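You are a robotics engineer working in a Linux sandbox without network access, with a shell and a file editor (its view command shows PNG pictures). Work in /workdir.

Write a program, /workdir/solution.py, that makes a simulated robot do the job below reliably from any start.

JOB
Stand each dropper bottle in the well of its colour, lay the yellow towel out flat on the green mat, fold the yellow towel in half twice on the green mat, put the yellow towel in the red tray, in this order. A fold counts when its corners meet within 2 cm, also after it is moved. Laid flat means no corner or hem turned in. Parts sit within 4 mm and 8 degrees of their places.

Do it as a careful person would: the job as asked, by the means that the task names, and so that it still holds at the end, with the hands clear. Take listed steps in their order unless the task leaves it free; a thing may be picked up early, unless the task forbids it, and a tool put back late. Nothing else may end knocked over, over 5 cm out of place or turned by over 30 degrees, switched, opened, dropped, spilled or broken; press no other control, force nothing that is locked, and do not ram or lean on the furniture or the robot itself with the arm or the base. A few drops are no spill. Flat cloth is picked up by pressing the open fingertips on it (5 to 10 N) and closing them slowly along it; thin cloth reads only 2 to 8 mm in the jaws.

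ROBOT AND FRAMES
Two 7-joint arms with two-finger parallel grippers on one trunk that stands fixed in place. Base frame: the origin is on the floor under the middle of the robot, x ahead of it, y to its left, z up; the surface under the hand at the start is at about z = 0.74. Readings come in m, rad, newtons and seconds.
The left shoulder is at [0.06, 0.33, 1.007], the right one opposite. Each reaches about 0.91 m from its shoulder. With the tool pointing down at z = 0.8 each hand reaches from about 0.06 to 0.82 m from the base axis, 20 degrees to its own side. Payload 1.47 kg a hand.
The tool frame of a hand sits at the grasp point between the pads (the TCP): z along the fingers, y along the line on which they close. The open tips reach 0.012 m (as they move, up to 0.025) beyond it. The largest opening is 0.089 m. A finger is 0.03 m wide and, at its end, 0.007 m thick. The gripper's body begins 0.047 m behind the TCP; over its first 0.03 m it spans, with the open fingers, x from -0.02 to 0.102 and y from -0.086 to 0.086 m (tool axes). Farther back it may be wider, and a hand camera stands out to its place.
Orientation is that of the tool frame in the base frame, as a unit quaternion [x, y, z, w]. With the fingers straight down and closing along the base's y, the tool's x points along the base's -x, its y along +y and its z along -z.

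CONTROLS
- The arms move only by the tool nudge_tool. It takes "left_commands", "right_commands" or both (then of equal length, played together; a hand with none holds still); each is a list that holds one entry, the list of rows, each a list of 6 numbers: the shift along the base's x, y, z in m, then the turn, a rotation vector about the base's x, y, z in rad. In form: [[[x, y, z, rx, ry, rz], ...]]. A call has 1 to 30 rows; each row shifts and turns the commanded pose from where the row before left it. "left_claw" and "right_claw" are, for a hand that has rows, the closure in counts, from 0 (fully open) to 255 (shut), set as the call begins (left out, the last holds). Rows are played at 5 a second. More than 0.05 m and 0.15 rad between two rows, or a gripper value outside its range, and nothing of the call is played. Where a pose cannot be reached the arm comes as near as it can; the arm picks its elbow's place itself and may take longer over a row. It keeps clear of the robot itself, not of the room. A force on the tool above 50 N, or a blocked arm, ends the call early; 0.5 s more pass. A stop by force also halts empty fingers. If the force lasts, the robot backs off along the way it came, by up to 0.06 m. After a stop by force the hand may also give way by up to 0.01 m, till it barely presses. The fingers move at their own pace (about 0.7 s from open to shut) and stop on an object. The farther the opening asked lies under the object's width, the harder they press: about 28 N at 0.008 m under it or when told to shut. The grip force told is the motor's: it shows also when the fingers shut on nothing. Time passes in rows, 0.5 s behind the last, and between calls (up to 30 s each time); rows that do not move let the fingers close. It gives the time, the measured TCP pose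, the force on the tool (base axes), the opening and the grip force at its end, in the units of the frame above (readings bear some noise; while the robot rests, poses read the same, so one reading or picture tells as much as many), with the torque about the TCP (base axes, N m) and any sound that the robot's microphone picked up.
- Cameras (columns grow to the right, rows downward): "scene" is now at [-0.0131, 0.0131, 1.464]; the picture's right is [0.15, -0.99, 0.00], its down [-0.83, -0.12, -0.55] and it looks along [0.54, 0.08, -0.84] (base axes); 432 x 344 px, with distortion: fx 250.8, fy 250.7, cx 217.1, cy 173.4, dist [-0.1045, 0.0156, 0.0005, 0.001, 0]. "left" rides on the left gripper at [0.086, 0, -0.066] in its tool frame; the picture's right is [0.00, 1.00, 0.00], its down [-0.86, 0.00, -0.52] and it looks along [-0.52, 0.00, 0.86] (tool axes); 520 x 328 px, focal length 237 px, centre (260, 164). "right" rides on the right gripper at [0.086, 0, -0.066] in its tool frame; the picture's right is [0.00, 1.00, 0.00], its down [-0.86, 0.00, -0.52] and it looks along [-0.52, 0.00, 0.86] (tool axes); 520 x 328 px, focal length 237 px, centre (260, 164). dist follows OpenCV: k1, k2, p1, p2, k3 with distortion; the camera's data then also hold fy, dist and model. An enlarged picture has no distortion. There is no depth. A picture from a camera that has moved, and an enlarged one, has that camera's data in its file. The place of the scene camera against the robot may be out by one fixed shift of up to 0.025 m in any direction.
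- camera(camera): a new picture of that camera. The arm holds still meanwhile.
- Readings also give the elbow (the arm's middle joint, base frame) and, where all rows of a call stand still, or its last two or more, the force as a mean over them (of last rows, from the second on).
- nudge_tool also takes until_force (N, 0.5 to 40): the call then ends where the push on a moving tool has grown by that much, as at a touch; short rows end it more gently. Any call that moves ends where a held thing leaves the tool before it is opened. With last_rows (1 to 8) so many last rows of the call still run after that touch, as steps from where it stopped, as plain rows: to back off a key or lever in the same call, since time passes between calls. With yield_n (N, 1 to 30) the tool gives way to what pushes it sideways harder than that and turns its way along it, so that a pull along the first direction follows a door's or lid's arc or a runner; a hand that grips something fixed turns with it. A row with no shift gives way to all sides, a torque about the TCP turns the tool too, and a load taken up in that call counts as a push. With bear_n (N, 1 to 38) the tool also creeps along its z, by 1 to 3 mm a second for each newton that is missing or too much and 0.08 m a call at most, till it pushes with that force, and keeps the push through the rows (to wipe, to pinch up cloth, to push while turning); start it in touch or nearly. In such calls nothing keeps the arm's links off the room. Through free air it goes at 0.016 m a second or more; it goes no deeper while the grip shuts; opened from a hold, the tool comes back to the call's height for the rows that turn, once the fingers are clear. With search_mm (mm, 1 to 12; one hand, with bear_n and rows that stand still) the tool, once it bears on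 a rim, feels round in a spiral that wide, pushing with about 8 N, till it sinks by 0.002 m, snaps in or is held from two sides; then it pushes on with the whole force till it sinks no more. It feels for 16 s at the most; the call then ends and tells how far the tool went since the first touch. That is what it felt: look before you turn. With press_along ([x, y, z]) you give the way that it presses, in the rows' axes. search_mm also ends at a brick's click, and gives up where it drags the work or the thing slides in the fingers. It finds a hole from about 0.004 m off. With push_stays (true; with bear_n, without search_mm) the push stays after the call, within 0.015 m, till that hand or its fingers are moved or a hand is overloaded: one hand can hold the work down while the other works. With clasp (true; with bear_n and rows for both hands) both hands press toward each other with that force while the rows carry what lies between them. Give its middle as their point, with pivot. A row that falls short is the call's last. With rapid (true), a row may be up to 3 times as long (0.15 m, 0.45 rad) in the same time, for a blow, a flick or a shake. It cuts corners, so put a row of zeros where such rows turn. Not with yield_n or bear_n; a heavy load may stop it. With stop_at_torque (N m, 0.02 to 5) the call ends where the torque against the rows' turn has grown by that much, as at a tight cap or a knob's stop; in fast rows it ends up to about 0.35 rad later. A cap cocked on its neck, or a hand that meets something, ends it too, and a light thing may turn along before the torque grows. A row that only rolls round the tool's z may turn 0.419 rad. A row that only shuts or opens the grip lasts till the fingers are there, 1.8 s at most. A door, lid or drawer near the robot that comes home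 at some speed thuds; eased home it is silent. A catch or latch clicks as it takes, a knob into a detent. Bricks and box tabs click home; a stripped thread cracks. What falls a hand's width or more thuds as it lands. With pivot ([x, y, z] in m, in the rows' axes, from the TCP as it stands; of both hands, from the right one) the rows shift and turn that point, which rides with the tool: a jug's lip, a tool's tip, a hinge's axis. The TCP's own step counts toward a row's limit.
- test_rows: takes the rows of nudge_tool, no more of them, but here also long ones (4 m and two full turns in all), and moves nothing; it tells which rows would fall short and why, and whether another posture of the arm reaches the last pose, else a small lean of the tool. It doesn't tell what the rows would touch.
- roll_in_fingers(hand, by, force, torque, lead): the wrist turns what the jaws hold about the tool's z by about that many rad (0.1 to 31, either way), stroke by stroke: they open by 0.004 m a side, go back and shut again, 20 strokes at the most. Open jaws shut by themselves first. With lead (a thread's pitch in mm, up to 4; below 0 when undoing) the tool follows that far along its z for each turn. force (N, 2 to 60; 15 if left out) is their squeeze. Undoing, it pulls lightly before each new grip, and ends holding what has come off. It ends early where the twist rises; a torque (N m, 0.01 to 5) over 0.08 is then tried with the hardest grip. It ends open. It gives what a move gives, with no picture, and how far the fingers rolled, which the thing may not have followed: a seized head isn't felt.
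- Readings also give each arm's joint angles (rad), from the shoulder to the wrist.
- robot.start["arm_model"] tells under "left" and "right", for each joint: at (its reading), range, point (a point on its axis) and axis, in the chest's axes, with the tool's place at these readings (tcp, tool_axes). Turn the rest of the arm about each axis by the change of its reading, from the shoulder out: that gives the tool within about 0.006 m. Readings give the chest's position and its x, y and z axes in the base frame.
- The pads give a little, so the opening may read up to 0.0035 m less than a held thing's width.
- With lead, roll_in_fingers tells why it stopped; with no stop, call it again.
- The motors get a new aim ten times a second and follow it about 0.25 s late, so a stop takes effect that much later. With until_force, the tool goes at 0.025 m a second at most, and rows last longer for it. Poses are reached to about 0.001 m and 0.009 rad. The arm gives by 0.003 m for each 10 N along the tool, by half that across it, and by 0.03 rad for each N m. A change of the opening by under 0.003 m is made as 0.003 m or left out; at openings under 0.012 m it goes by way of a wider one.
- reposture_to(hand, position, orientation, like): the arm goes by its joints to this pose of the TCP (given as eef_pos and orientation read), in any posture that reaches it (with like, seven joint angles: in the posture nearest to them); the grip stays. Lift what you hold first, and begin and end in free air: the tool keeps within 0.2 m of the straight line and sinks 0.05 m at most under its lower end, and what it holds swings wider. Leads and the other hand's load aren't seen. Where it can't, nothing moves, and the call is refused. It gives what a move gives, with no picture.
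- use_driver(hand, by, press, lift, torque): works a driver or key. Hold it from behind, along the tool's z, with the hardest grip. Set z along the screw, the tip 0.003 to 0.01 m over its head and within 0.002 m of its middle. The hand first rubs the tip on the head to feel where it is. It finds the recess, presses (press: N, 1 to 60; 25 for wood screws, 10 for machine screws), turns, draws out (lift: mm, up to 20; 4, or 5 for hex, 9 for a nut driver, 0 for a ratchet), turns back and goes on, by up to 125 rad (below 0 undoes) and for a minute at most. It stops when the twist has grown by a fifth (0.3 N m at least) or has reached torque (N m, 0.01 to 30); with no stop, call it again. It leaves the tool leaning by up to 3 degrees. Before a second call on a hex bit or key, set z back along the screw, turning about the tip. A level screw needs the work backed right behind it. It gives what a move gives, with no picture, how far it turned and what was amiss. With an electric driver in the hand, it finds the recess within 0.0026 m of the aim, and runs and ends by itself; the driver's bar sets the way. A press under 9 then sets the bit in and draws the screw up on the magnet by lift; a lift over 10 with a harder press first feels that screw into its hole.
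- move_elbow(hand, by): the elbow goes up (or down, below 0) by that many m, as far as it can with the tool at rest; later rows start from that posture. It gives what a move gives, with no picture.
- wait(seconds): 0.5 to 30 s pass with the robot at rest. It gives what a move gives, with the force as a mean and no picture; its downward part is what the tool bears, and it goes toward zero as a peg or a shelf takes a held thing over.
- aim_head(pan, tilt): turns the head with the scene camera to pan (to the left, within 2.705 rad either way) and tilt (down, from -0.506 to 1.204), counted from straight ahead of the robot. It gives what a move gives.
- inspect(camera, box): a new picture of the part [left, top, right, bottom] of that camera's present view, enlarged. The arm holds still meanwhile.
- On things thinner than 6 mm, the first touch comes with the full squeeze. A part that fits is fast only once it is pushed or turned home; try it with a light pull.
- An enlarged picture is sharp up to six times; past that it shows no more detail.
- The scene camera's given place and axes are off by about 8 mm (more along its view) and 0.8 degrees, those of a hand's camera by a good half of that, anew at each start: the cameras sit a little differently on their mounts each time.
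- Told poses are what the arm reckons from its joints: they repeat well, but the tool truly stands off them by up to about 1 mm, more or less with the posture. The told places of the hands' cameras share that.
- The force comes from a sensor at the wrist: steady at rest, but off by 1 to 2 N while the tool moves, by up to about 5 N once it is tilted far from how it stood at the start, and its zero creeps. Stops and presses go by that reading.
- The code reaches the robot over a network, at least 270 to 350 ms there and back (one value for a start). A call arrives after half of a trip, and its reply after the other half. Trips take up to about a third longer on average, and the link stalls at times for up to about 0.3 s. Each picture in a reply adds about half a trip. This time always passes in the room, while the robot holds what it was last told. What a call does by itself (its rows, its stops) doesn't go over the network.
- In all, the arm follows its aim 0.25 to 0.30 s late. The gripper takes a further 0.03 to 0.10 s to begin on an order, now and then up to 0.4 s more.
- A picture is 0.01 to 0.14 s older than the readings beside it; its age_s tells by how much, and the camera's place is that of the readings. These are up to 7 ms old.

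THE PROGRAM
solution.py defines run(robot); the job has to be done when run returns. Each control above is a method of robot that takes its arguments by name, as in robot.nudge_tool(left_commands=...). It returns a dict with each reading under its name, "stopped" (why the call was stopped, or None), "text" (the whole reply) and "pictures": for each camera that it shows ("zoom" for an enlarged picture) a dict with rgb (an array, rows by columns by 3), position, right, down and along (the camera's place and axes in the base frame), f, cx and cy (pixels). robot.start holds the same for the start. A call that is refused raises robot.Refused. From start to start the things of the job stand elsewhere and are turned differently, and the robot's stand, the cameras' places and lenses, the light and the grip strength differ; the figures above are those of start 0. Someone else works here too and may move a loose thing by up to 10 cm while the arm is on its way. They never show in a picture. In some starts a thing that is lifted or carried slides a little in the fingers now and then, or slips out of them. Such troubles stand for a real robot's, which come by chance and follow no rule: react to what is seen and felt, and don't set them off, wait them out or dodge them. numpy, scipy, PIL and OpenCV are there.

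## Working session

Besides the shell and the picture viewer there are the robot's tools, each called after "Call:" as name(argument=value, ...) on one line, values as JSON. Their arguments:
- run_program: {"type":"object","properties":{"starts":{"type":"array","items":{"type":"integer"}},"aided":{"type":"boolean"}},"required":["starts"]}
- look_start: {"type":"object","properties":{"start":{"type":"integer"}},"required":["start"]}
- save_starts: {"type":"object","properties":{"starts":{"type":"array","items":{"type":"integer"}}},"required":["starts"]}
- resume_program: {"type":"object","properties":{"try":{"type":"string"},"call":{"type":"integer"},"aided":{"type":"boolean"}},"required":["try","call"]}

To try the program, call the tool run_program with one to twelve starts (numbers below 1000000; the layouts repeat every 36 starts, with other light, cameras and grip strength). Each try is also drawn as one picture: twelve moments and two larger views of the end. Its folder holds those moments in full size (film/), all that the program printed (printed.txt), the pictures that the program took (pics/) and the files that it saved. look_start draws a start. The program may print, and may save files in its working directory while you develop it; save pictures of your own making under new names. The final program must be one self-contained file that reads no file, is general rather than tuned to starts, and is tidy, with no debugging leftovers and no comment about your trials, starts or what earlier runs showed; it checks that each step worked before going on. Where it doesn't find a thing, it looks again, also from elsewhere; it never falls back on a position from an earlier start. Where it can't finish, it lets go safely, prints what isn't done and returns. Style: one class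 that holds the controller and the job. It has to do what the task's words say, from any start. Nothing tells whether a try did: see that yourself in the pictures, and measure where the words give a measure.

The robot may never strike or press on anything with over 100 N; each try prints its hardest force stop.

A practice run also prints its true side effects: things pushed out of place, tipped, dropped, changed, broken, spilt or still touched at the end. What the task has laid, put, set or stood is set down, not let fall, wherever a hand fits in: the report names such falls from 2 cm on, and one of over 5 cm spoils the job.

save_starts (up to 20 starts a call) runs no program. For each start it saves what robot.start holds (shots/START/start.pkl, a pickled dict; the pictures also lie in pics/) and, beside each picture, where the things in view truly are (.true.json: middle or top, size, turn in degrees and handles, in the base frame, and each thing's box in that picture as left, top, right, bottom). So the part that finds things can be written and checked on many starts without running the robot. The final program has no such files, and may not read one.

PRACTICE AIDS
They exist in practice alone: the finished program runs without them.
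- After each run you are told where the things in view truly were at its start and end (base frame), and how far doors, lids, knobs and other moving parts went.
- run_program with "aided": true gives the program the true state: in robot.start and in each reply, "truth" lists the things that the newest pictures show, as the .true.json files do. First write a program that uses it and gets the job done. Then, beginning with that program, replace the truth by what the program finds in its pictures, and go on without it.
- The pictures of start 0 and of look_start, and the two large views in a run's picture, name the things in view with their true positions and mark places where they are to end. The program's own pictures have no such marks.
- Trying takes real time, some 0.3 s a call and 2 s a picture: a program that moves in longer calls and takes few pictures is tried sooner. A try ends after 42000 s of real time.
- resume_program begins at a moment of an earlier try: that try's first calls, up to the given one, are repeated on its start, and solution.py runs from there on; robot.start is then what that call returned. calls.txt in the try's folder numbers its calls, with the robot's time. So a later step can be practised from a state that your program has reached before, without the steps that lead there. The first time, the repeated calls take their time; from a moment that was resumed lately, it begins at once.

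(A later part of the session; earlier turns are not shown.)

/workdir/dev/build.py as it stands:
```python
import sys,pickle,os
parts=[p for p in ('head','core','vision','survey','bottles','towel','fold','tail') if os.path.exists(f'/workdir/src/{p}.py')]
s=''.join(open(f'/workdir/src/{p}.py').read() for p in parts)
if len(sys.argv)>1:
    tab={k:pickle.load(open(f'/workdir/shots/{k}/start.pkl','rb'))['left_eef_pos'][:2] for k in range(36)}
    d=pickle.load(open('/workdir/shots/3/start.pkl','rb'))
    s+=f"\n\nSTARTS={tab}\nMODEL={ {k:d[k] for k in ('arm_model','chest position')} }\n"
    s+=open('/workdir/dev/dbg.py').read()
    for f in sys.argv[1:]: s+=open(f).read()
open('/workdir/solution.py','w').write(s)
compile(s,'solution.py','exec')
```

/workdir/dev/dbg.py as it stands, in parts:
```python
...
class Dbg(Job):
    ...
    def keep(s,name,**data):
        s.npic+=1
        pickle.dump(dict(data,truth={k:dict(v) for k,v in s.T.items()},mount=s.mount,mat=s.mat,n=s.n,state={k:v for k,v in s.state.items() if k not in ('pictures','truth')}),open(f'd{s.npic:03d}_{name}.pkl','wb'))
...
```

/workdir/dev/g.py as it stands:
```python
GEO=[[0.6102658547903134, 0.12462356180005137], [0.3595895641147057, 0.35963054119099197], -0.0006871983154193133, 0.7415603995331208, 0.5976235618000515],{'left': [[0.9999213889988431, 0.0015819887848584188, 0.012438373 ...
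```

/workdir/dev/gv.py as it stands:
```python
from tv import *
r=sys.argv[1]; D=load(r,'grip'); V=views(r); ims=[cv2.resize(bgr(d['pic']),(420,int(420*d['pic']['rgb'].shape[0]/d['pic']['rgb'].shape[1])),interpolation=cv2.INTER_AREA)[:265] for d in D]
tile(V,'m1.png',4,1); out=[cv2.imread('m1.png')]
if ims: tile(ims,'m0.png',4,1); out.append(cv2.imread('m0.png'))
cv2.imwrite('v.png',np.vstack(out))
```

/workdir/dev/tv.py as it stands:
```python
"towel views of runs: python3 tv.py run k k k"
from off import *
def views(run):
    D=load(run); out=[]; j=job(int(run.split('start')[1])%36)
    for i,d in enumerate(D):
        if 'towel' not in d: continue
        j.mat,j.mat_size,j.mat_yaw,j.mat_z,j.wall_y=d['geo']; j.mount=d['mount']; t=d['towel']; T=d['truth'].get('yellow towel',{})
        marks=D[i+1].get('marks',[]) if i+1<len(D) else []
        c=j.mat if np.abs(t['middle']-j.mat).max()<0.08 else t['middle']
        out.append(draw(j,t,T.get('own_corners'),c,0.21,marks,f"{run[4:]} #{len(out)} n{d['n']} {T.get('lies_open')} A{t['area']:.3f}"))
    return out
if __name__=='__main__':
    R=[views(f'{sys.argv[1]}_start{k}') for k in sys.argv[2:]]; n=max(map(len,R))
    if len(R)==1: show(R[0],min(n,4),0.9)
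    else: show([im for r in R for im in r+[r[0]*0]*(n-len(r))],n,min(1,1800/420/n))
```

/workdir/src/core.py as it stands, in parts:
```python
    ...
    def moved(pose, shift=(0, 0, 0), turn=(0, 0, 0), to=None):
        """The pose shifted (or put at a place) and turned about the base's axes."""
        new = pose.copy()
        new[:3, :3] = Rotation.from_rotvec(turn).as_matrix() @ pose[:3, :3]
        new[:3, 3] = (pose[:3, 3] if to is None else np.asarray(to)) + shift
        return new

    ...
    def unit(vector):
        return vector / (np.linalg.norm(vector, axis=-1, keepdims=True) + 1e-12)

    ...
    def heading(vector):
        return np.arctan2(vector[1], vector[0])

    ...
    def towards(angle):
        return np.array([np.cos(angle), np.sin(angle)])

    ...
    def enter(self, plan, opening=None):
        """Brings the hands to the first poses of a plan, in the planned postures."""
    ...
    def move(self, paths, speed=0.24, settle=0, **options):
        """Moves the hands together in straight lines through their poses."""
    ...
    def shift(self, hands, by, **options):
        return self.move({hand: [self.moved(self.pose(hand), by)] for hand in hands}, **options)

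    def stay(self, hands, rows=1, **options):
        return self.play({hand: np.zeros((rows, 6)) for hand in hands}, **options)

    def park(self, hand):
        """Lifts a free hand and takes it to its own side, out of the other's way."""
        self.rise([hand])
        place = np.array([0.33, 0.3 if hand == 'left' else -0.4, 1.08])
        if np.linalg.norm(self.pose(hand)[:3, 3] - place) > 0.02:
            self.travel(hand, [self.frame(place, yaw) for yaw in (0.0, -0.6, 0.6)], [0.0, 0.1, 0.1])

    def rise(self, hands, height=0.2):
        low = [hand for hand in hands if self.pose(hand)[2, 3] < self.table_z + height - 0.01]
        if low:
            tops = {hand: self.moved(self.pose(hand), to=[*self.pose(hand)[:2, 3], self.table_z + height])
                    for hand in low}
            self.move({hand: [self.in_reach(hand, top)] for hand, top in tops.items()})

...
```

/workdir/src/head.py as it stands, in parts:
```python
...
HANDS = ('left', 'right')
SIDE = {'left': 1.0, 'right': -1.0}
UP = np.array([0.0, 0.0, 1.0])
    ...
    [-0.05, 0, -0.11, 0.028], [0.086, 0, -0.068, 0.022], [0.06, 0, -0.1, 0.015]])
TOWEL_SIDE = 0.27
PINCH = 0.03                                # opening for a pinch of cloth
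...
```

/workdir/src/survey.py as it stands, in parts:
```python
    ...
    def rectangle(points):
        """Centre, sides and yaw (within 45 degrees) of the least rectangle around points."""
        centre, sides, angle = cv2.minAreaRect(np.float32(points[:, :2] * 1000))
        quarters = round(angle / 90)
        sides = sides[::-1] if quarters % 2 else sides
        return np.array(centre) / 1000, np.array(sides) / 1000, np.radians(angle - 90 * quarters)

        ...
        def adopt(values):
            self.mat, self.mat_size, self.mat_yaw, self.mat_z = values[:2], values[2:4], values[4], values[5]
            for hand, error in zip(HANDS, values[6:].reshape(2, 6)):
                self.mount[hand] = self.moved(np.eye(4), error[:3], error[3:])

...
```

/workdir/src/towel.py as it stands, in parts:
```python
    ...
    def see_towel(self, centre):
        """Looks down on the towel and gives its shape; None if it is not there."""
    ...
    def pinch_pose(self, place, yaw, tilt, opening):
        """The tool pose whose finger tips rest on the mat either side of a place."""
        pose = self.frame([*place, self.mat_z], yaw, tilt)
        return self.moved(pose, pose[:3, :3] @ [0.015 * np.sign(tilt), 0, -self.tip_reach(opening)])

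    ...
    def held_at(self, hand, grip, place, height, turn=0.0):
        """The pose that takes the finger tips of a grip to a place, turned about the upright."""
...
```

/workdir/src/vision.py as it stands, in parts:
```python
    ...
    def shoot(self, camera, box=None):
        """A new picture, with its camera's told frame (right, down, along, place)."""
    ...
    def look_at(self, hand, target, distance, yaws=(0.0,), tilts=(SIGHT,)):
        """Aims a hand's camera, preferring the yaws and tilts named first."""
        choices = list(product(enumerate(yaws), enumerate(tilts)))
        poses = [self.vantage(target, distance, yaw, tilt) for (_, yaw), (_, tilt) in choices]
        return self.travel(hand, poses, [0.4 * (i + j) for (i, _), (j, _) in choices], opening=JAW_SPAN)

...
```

```bash
cd /workdir/dev; cut -c1-200 ../runs/011_start6/log.txt; python3 gv.py 011_start6
```

```text
[5 t=230 r=10] seen area 0.0832
    towel [[0.753, 0.275, 0.743], [0.752, -0.011, 0.744], [0.498, -0.041, 0.747], [0.47, 0.246, 0.743]] open 0.94 top 0.763 
[12 t=246 r=84] stroked | l [0.5073, 0.2117, 0.7679] F[-2.4, 0.8, 5.4] w0.0 | r [0.7721, -0.0169, 0.7717] F[-1.6, 2.0, 6.9] w0.0
[19 t=256 r=125] seen area 0.0873
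    towel [[0.764, 0.265, 0.743], [0.781, -0.03, 0.745], [0.496, -0.042, 0.748], [0.474, 0.249, 0.743]] open 0.98 top 0.753 
[26 t=270 r=189] stroked | l [0.5281, -0.0219, 0.7679] F[2.1, 0.2, 4.0] w0.0 | r [0.8024, -0.0164, 0.7703] F[-4.7, 0.5, 4.8] w0.0
   (29 nudge_tool) left hand out of reach, approached as far as the arm can: row 2 (row 2: the arm would meet the other arm; short by 0.014 m and 0.0
[35 t=282 r=233] seen area 0.0874
    towel [[0.766, 0.266, 0.743], [0.801, -0.027, 0.745], [0.513, -0.051, 0.747], [0.482, 0.242, 0.743]] open 0.98 top 0.75 
[42 t=304 r=353] pinched | l [0.5278, 0.2268, 0.7688] F[-1.4, 0.2, 9.2] w0.0024 | r [0.5535, -0.0282, 0.7683] F[0.4, 0.0, 7.6] w0.0031
    towel [[0.76, 0.266, 0.743], [0.789, -0.028, 0.745], [0.53, -0.047, 0.743], [0.499, 0.242, 0.743]] open 0.91 top 0.759 
[44 t=309 r=415] taut | l [0.7418, 0.2596, 1.033] F[-0.6, 0.0, 0.0] w0.0024 | r [0.7364, -0.0156, 1.0307] F[0.5, 1.0, -0.2] w0.0027
    towel [[0.756, 0.274, 0.773], [0.757, -0.021, 0.776], [0.747, -0.019, 0.978], [0.751, 0.275, 0.977]] open 0.09 top 1.022 
[57 t=328 r=530] seen area 0.0769
    towel [[0.714, 0.274, 0.743], [0.713, -0.021, 0.746], [0.454, -0.018, 0.746], [0.462, 0.276, 0.743]] open 0.87 top 0.759 
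   (60 nudge_tool) right hand out of reach, approached as far as the arm can: row 6 (row 6: the arm would meet the other arm; short by 0.013 m and 0.
```

View /workdir/dev/v.png

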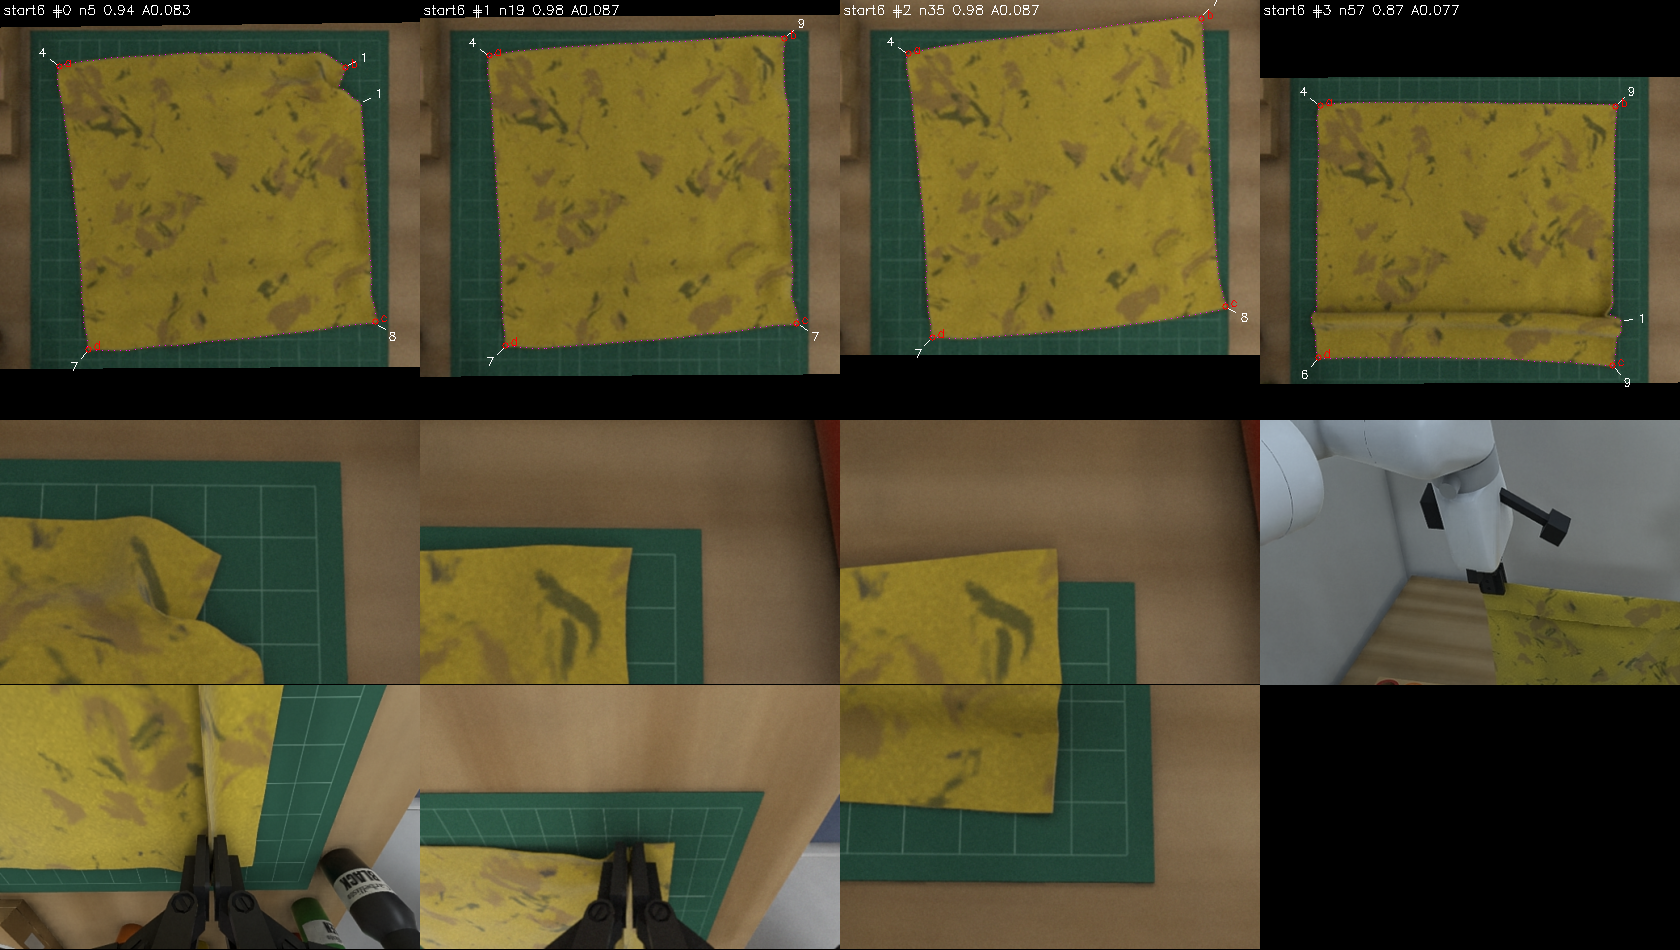

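```bash
cd /workdir
sed -i 's/^TOWEL_SIDE = 0.27/TOWEL_SIDE = 0.3/' src/head.py; head -3 runs/011_start6/calls.txt; sed -n '17,21p;120,124p' runs/011_start6/calls.txt | cut -c1-100
cat > dev/x4.py <<'E'
class X(Dbg):
    def quad(s,t):
        c,sz,yaw=s.rectangle(t['outline']); out={}
        for sx,sy in product((-1,1),(-1,1)):
            d=sx*s.towards(yaw)+sy*s.towards(yaw+np.pi/2); out[sx,sy]=t['outline'][np.argmax(t['outline']@d)]
        return out
    def turn_over(s,spec,w,F,name,roll={},top=0.1):
        "spec: hand -> (point on hem, where it is to go, margin)"
        ch={}
        for h,(p,q,m) in spec.items():
            u=s.unit(q-p); a=p+u*(m+w/2); b=q-u*(m+w); paths=[]; costs=[]
            for f,t in product((0,np.pi),(0,0.2,-0.2)):
                g=s.pinch_pose(a,s.heading(u)+np.pi/2+f,t,w); g=s.moved(g,turn=np.array([u[1],-u[0],0])*roll.get(h,0))
                paths.append([s.moved(g,0.06*UP),g]+[s.held_at(h,g,a+(b-a)*(1-np.cos(k))/2,0.014*k/np.pi+top*np.sin(k)) for k in np.linspace(0,np.pi,7)[1:]]); costs.append(5*abs(t))
            ch[h]=(paths,costs)
        plan=s.plan(ch); H=list(plan)
        s.enter(plan,w); s.move({h:[s.moved(plan[h]['path'][1],0.01*UP)] for h in H})
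        press=dict(bear_n=F,press_along=[0,0,-1]); s.stay(H,5,**press); s.stay(H,3,opening=0,**press); s.watch(name+' pinched')
        for h in H: s.keep('grip',pic=s.shoot(h,[130,120,390,284]))
        ok=s.move({h:plan[h]['path'][2:] for h in H},speed=0.15,settle=1); s.watch(f'over {ok}')
        for h in H: s.keep('grip',pic=s.shoot(h,[130,120,390,284]))
        s.stay(H,3,opening=0.06); s.watch('open'); s.shift(H,0.05*UP,speed=0.1); s.rise(H,0.14)
    def close(s,p):
        if s.look_at('right',[*p,s.mat_z],0.25,(0,0.5,-0.5),(0.9,0.7,0.5)): s.keep('grip',pic=s.shoot('right'))
    def go(s):
        s.adopt(*GEO)
        t=s.see_towel(s.mat); Q=s.quad(t); v=s.unit(Q[-1,1]-Q[-1,-1])
        s.turn_over({h:(Q[-1,SIDE[h]]-SIDE[h]*v*0.016,Q[1,SIDE[h]]-SIDE[h]*v*0.016,{'left':0.009,'right':-0.002}[h]) for h in HANDS},0.038,9,'fold1',roll={'right':0.04})
        t=s.see_towel(s.mat); Q=s.quad(t); s.close(t['middle']); s.park('right')
        s.turn_over({'left':((Q[-1,1]+Q[1,1])/2,(Q[-1,-1]+Q[1,-1])/2,0.009)},0.04,9,'fold2')
        t=s.see_towel(s.mat); s.close(t['middle'])
E
python3 dev/build.py dev/g.py dev/x4.py
```

```text
1 0.2 s camera
2 0.6 s camera
3 2.8 s reposture_to
17 33.3 s camera
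18 36.0 s reposture_to
19 37.0 s nudge_tool
20 37.4 s camera
21 40.7 s reposture_to
120 255.8 s nudge_tool
121 256.0 s camera
122 256.6 s inspect
123 260.3 s nudge_tool
124 260.6 s inspect
```

Call:
resume_program(try="011_start6", call=122, aided=true)

```text
start 6: the program ran to its end; ended at 341 s after 44 calls; force stops 0; side effects: none; picture: runs/012_start6/film.png
truly, at the start (base frame, m): red dropper bottle middle [0.424, 0.382, 0.778], turned -132.0 degrees; orange dropper bottle middle [0.581, 0.364, 0.778], turned -59.0 degrees; yellow dropper bottle middle [0.522, 0.394, 0.778], turned 161.0 degrees; green dropper bottle middle [0.426, 0.328, 0.778], turned -48.0 degrees; teal dropper bottle middle [0.497, 0.45, 0.778], turned -10.0 degrees; blue dropper bottle middle [0.484, 0.503, 0.778], turned -91.0 degrees; purple dropper bottle middle [0.451, 0.444, 0.778], turned 84.0 degrees; pink dropper bottle middle [0.58, 0.492, 0.778], turned -22.0 degrees; brown dropper bottle middle [0.482, 0.345, 0.778], turned 154.0 degrees; black dropper bottle middle [0.416, 0.275, 0.778], turned 25.0 degrees; white dropper bottle middle [0.531, 0.507, 0.778], turned 52.0 degrees; yellow towel middle [0.515, -0.177, 0.758], its own corners [[0.456, -0.272, 0.741], [0.517, -0.233, 0.741], [0.519, -0.157, 0.769], [0.452, -0.13, 0.759]], 20% lying open; green mat top [0.61, 0.125, 0.742], turned -90.0 degrees; red tray top [0.812, -0.208, 0.744], turned -84.0 degrees
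truly, at the end (base frame, m): red dropper bottle middle [0.424, 0.382, 0.778], turned -132.0 degrees; orange dropper bottle middle [0.581, 0.364, 0.778], turned -59.0 degrees; yellow dropper bottle middle [0.522, 0.394, 0.778], turned 161.0 degrees; green dropper bottle middle [0.426, 0.328, 0.778], turned -48.0 degrees; teal dropper bottle middle [0.497, 0.45, 0.778], turned -10.0 degrees; blue dropper bottle middle [0.484, 0.503, 0.778], turned -91.0 degrees; purple dropper bottle middle [0.451, 0.444, 0.778], turned 84.0 degrees; pink dropper bottle middle [0.58, 0.492, 0.778], turned -22.0 degrees; brown dropper bottle middle [0.482, 0.345, 0.778], turned 154.0 degrees; black dropper bottle middle [0.416, 0.275, 0.778], turned 25.0 degrees; white dropper bottle middle [0.531, 0.507, 0.778], turned 52.0 degrees; yellow towel middle [0.711, 0.077, 0.749], its own corners [[0.771, 0.252, 0.745], [0.769, -0.029, 0.749], [0.724, -0.024, 0.753], [0.71, 0.06, 0.769]], 36% lying open; green mat top [0.61, 0.125, 0.742], turned -90.0 degrees; red tray top [0.812, -0.208, 0.744], turned -84.0 degrees; bottle stand middle [0.73, 0.4, 0.767], turned -90.0 degrees; red tray middle [0.812, -0.208, 0.754], turned -84.0 degrees
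```

```bash
cd /workdir/dev; cut -c1-200 ../runs/012_start6/log.txt; python3 gv.py 012_start6
```

```text
[5 t=260 r=13] seen area 0.0873
    towel [[0.764, 0.265, 0.743], [0.781, -0.03, 0.745], [0.496, -0.042, 0.748], [0.474, 0.249, 0.743]] open 0.98 top 0.753 
[10 t=277 r=128] fold1 pinched | l [0.5051, 0.2336, 0.7686] F[-2.3, -0.6, 8.7] w0.0027 | r [0.5136, -0.0259, 0.7681] F[0.3, -0.4, 8.0] w0.0031
    towel [[0.752, 0.268, 0.743], [0.777, -0.026, 0.747], [0.515, -0.039, 0.745], [0.491, 0.25, 0.743]] open 0.93 top 0.757 
[13 t=283 r=199] over True | l [0.7163, 0.2455, 0.7755] F[-0.6, 0.2, 0.3] w0.0027 | r [0.7373, -0.0198, 0.7752] F[0.5, 0.3, -0.3] w0.0027
    towel [[0.753, 0.267, 0.743], [0.778, -0.025, 0.747], [0.744, -0.031, 0.752], [0.7, 0.26, 0.746]] open 0.46 top 0.768 
[16 t=285 r=238] open | l [0.7164, 0.2456, 0.7756] F[-0.6, 0.1, 0.2] w0.0598 | r [0.7374, -0.0199, 0.7753] F[0.3, 0.4, -0.1] w0.0595
    towel [[0.753, 0.267, 0.743], [0.767, -0.029, 0.749], [0.715, -0.032, 0.752], [0.685, 0.255, 0.746]] open 0.46 top 0.769 
[23 t=296 r=273] seen area 0.0404
    towel [[0.753, 0.267, 0.743], [0.768, -0.029, 0.747], [0.71, -0.031, 0.751], [0.685, 0.255, 0.746]] open 0.46 top 0.769 
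[31 t=319 r=376] fold2 pinched | l [0.6926, 0.2364, 0.7701] F[-1.3, 2.5, 10.0] w0.0024 | r [0.3295, -0.3993, 1.0799] F[0.4, 0.3, 0.5] w0.0887
    towel [[0.755, 0.267, 0.743], [0.768, -0.028, 0.746], [0.723, -0.015, 0.75], [0.689, 0.239, 0.744]] open 0.45 top 0.776 
[33 t=322 r=414] over True | l [0.6968, 0.0178, 0.7766] F[-1.3, 0.3, 2.6] w0.0024 | r [0.3295, -0.3991, 1.08] F[0.1, 0.1, 0.3] w0.0887
    towel [[0.77, 0.252, 0.745], [0.767, -0.028, 0.75], [0.723, -0.015, 0.752], [0.7, 0.029, 0.748]] open 0.35 top 0.773 
[35 t=325 r=441] open | l [0.6963, 0.0187, 0.7758] F[-0.6, 0.2, 0.0] w0.0605 | r [0.3296, -0.3992, 1.0799] F[0.1, 0.0, 0.4] w0.0887
    towel [[0.771, 0.252, 0.745], [0.769, -0.029, 0.749], [0.724, -0.024, 0.753], [0.7, 0.047, 0.753]] open 0.36 top 0.778 
[42 t=336 r=480] seen area 0.0311
    towel [[0.771, 0.252, 0.745], [0.769, -0.029, 0.749], [0.724, -0.024, 0.753], [0.71, 0.06, 0.769]] open 0.36 top 0.781 
```

View /workdir/dev/v.png

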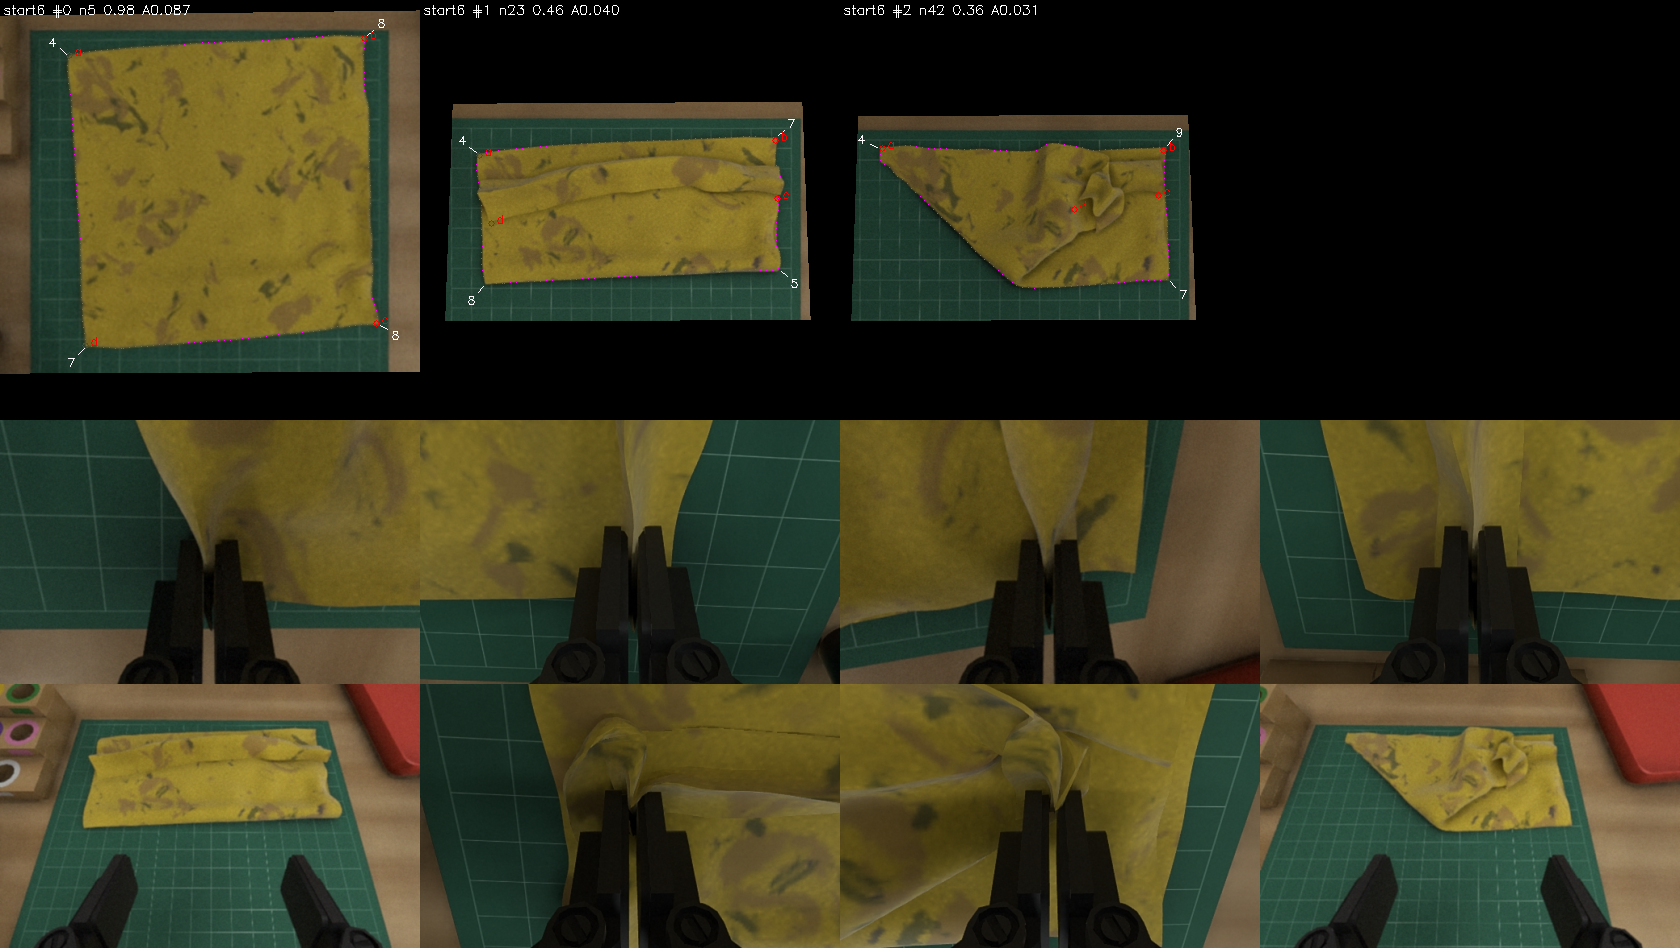

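```bash
cd /workdir; ls; ls src dev runs; wc -l src/*.py dev/*.py
```

```text
dev
pics
runs
shots
solution.py
src
start0
dev:
build.py
cal.py
dbg.py
e1.py
e2.py
e3.py
g.py
geo.py
gv.py
kin.py
lib.py
m0.png
m1.png
m2.png
montage.py
off.py
ov.py
t.py
tile.py
tv.py
v.png
x1.py
x2.py
x3.py
x4.py

runs:
003_start0
004_start0
004_start11
004_start3
004_start9
005_start0
005_start11
005_start18
005_start3
005_start9
006_start0
006_start11
006_start18
006_start3
007_start1
007_start18
007_start23
007_start5
007_start6
008_start11
008_start18
008_start23
008_start3
008_start5
008_start6
009_start6
010_start6
011_start6
012_start6

src:
core.py
head.py
survey.py
towel.py
vision.py
  318 src/core.py
   40 src/head.py
  117 src/survey.py
  214 src/towel.py
   83 src/vision.py
   11 dev/build.py
    6 dev/cal.py
   58 dev/dbg.py
   22 dev/e1.py
   49 dev/e2.py
   35 dev/e3.py
    1 dev/g.py
    3 dev/geo.py
    5 dev/gv.py
   48 dev/kin.py
  126 dev/lib.py
   26 dev/montage.py
   32 dev/off.py
   20 dev/ov.py
   10 dev/t.py
   15 dev/tile.py
   15 dev/tv.py
   31 dev/x1.py
   31 dev/x2.py
   48 dev/x3.py
   31 dev/x4.py
 1395 total
```

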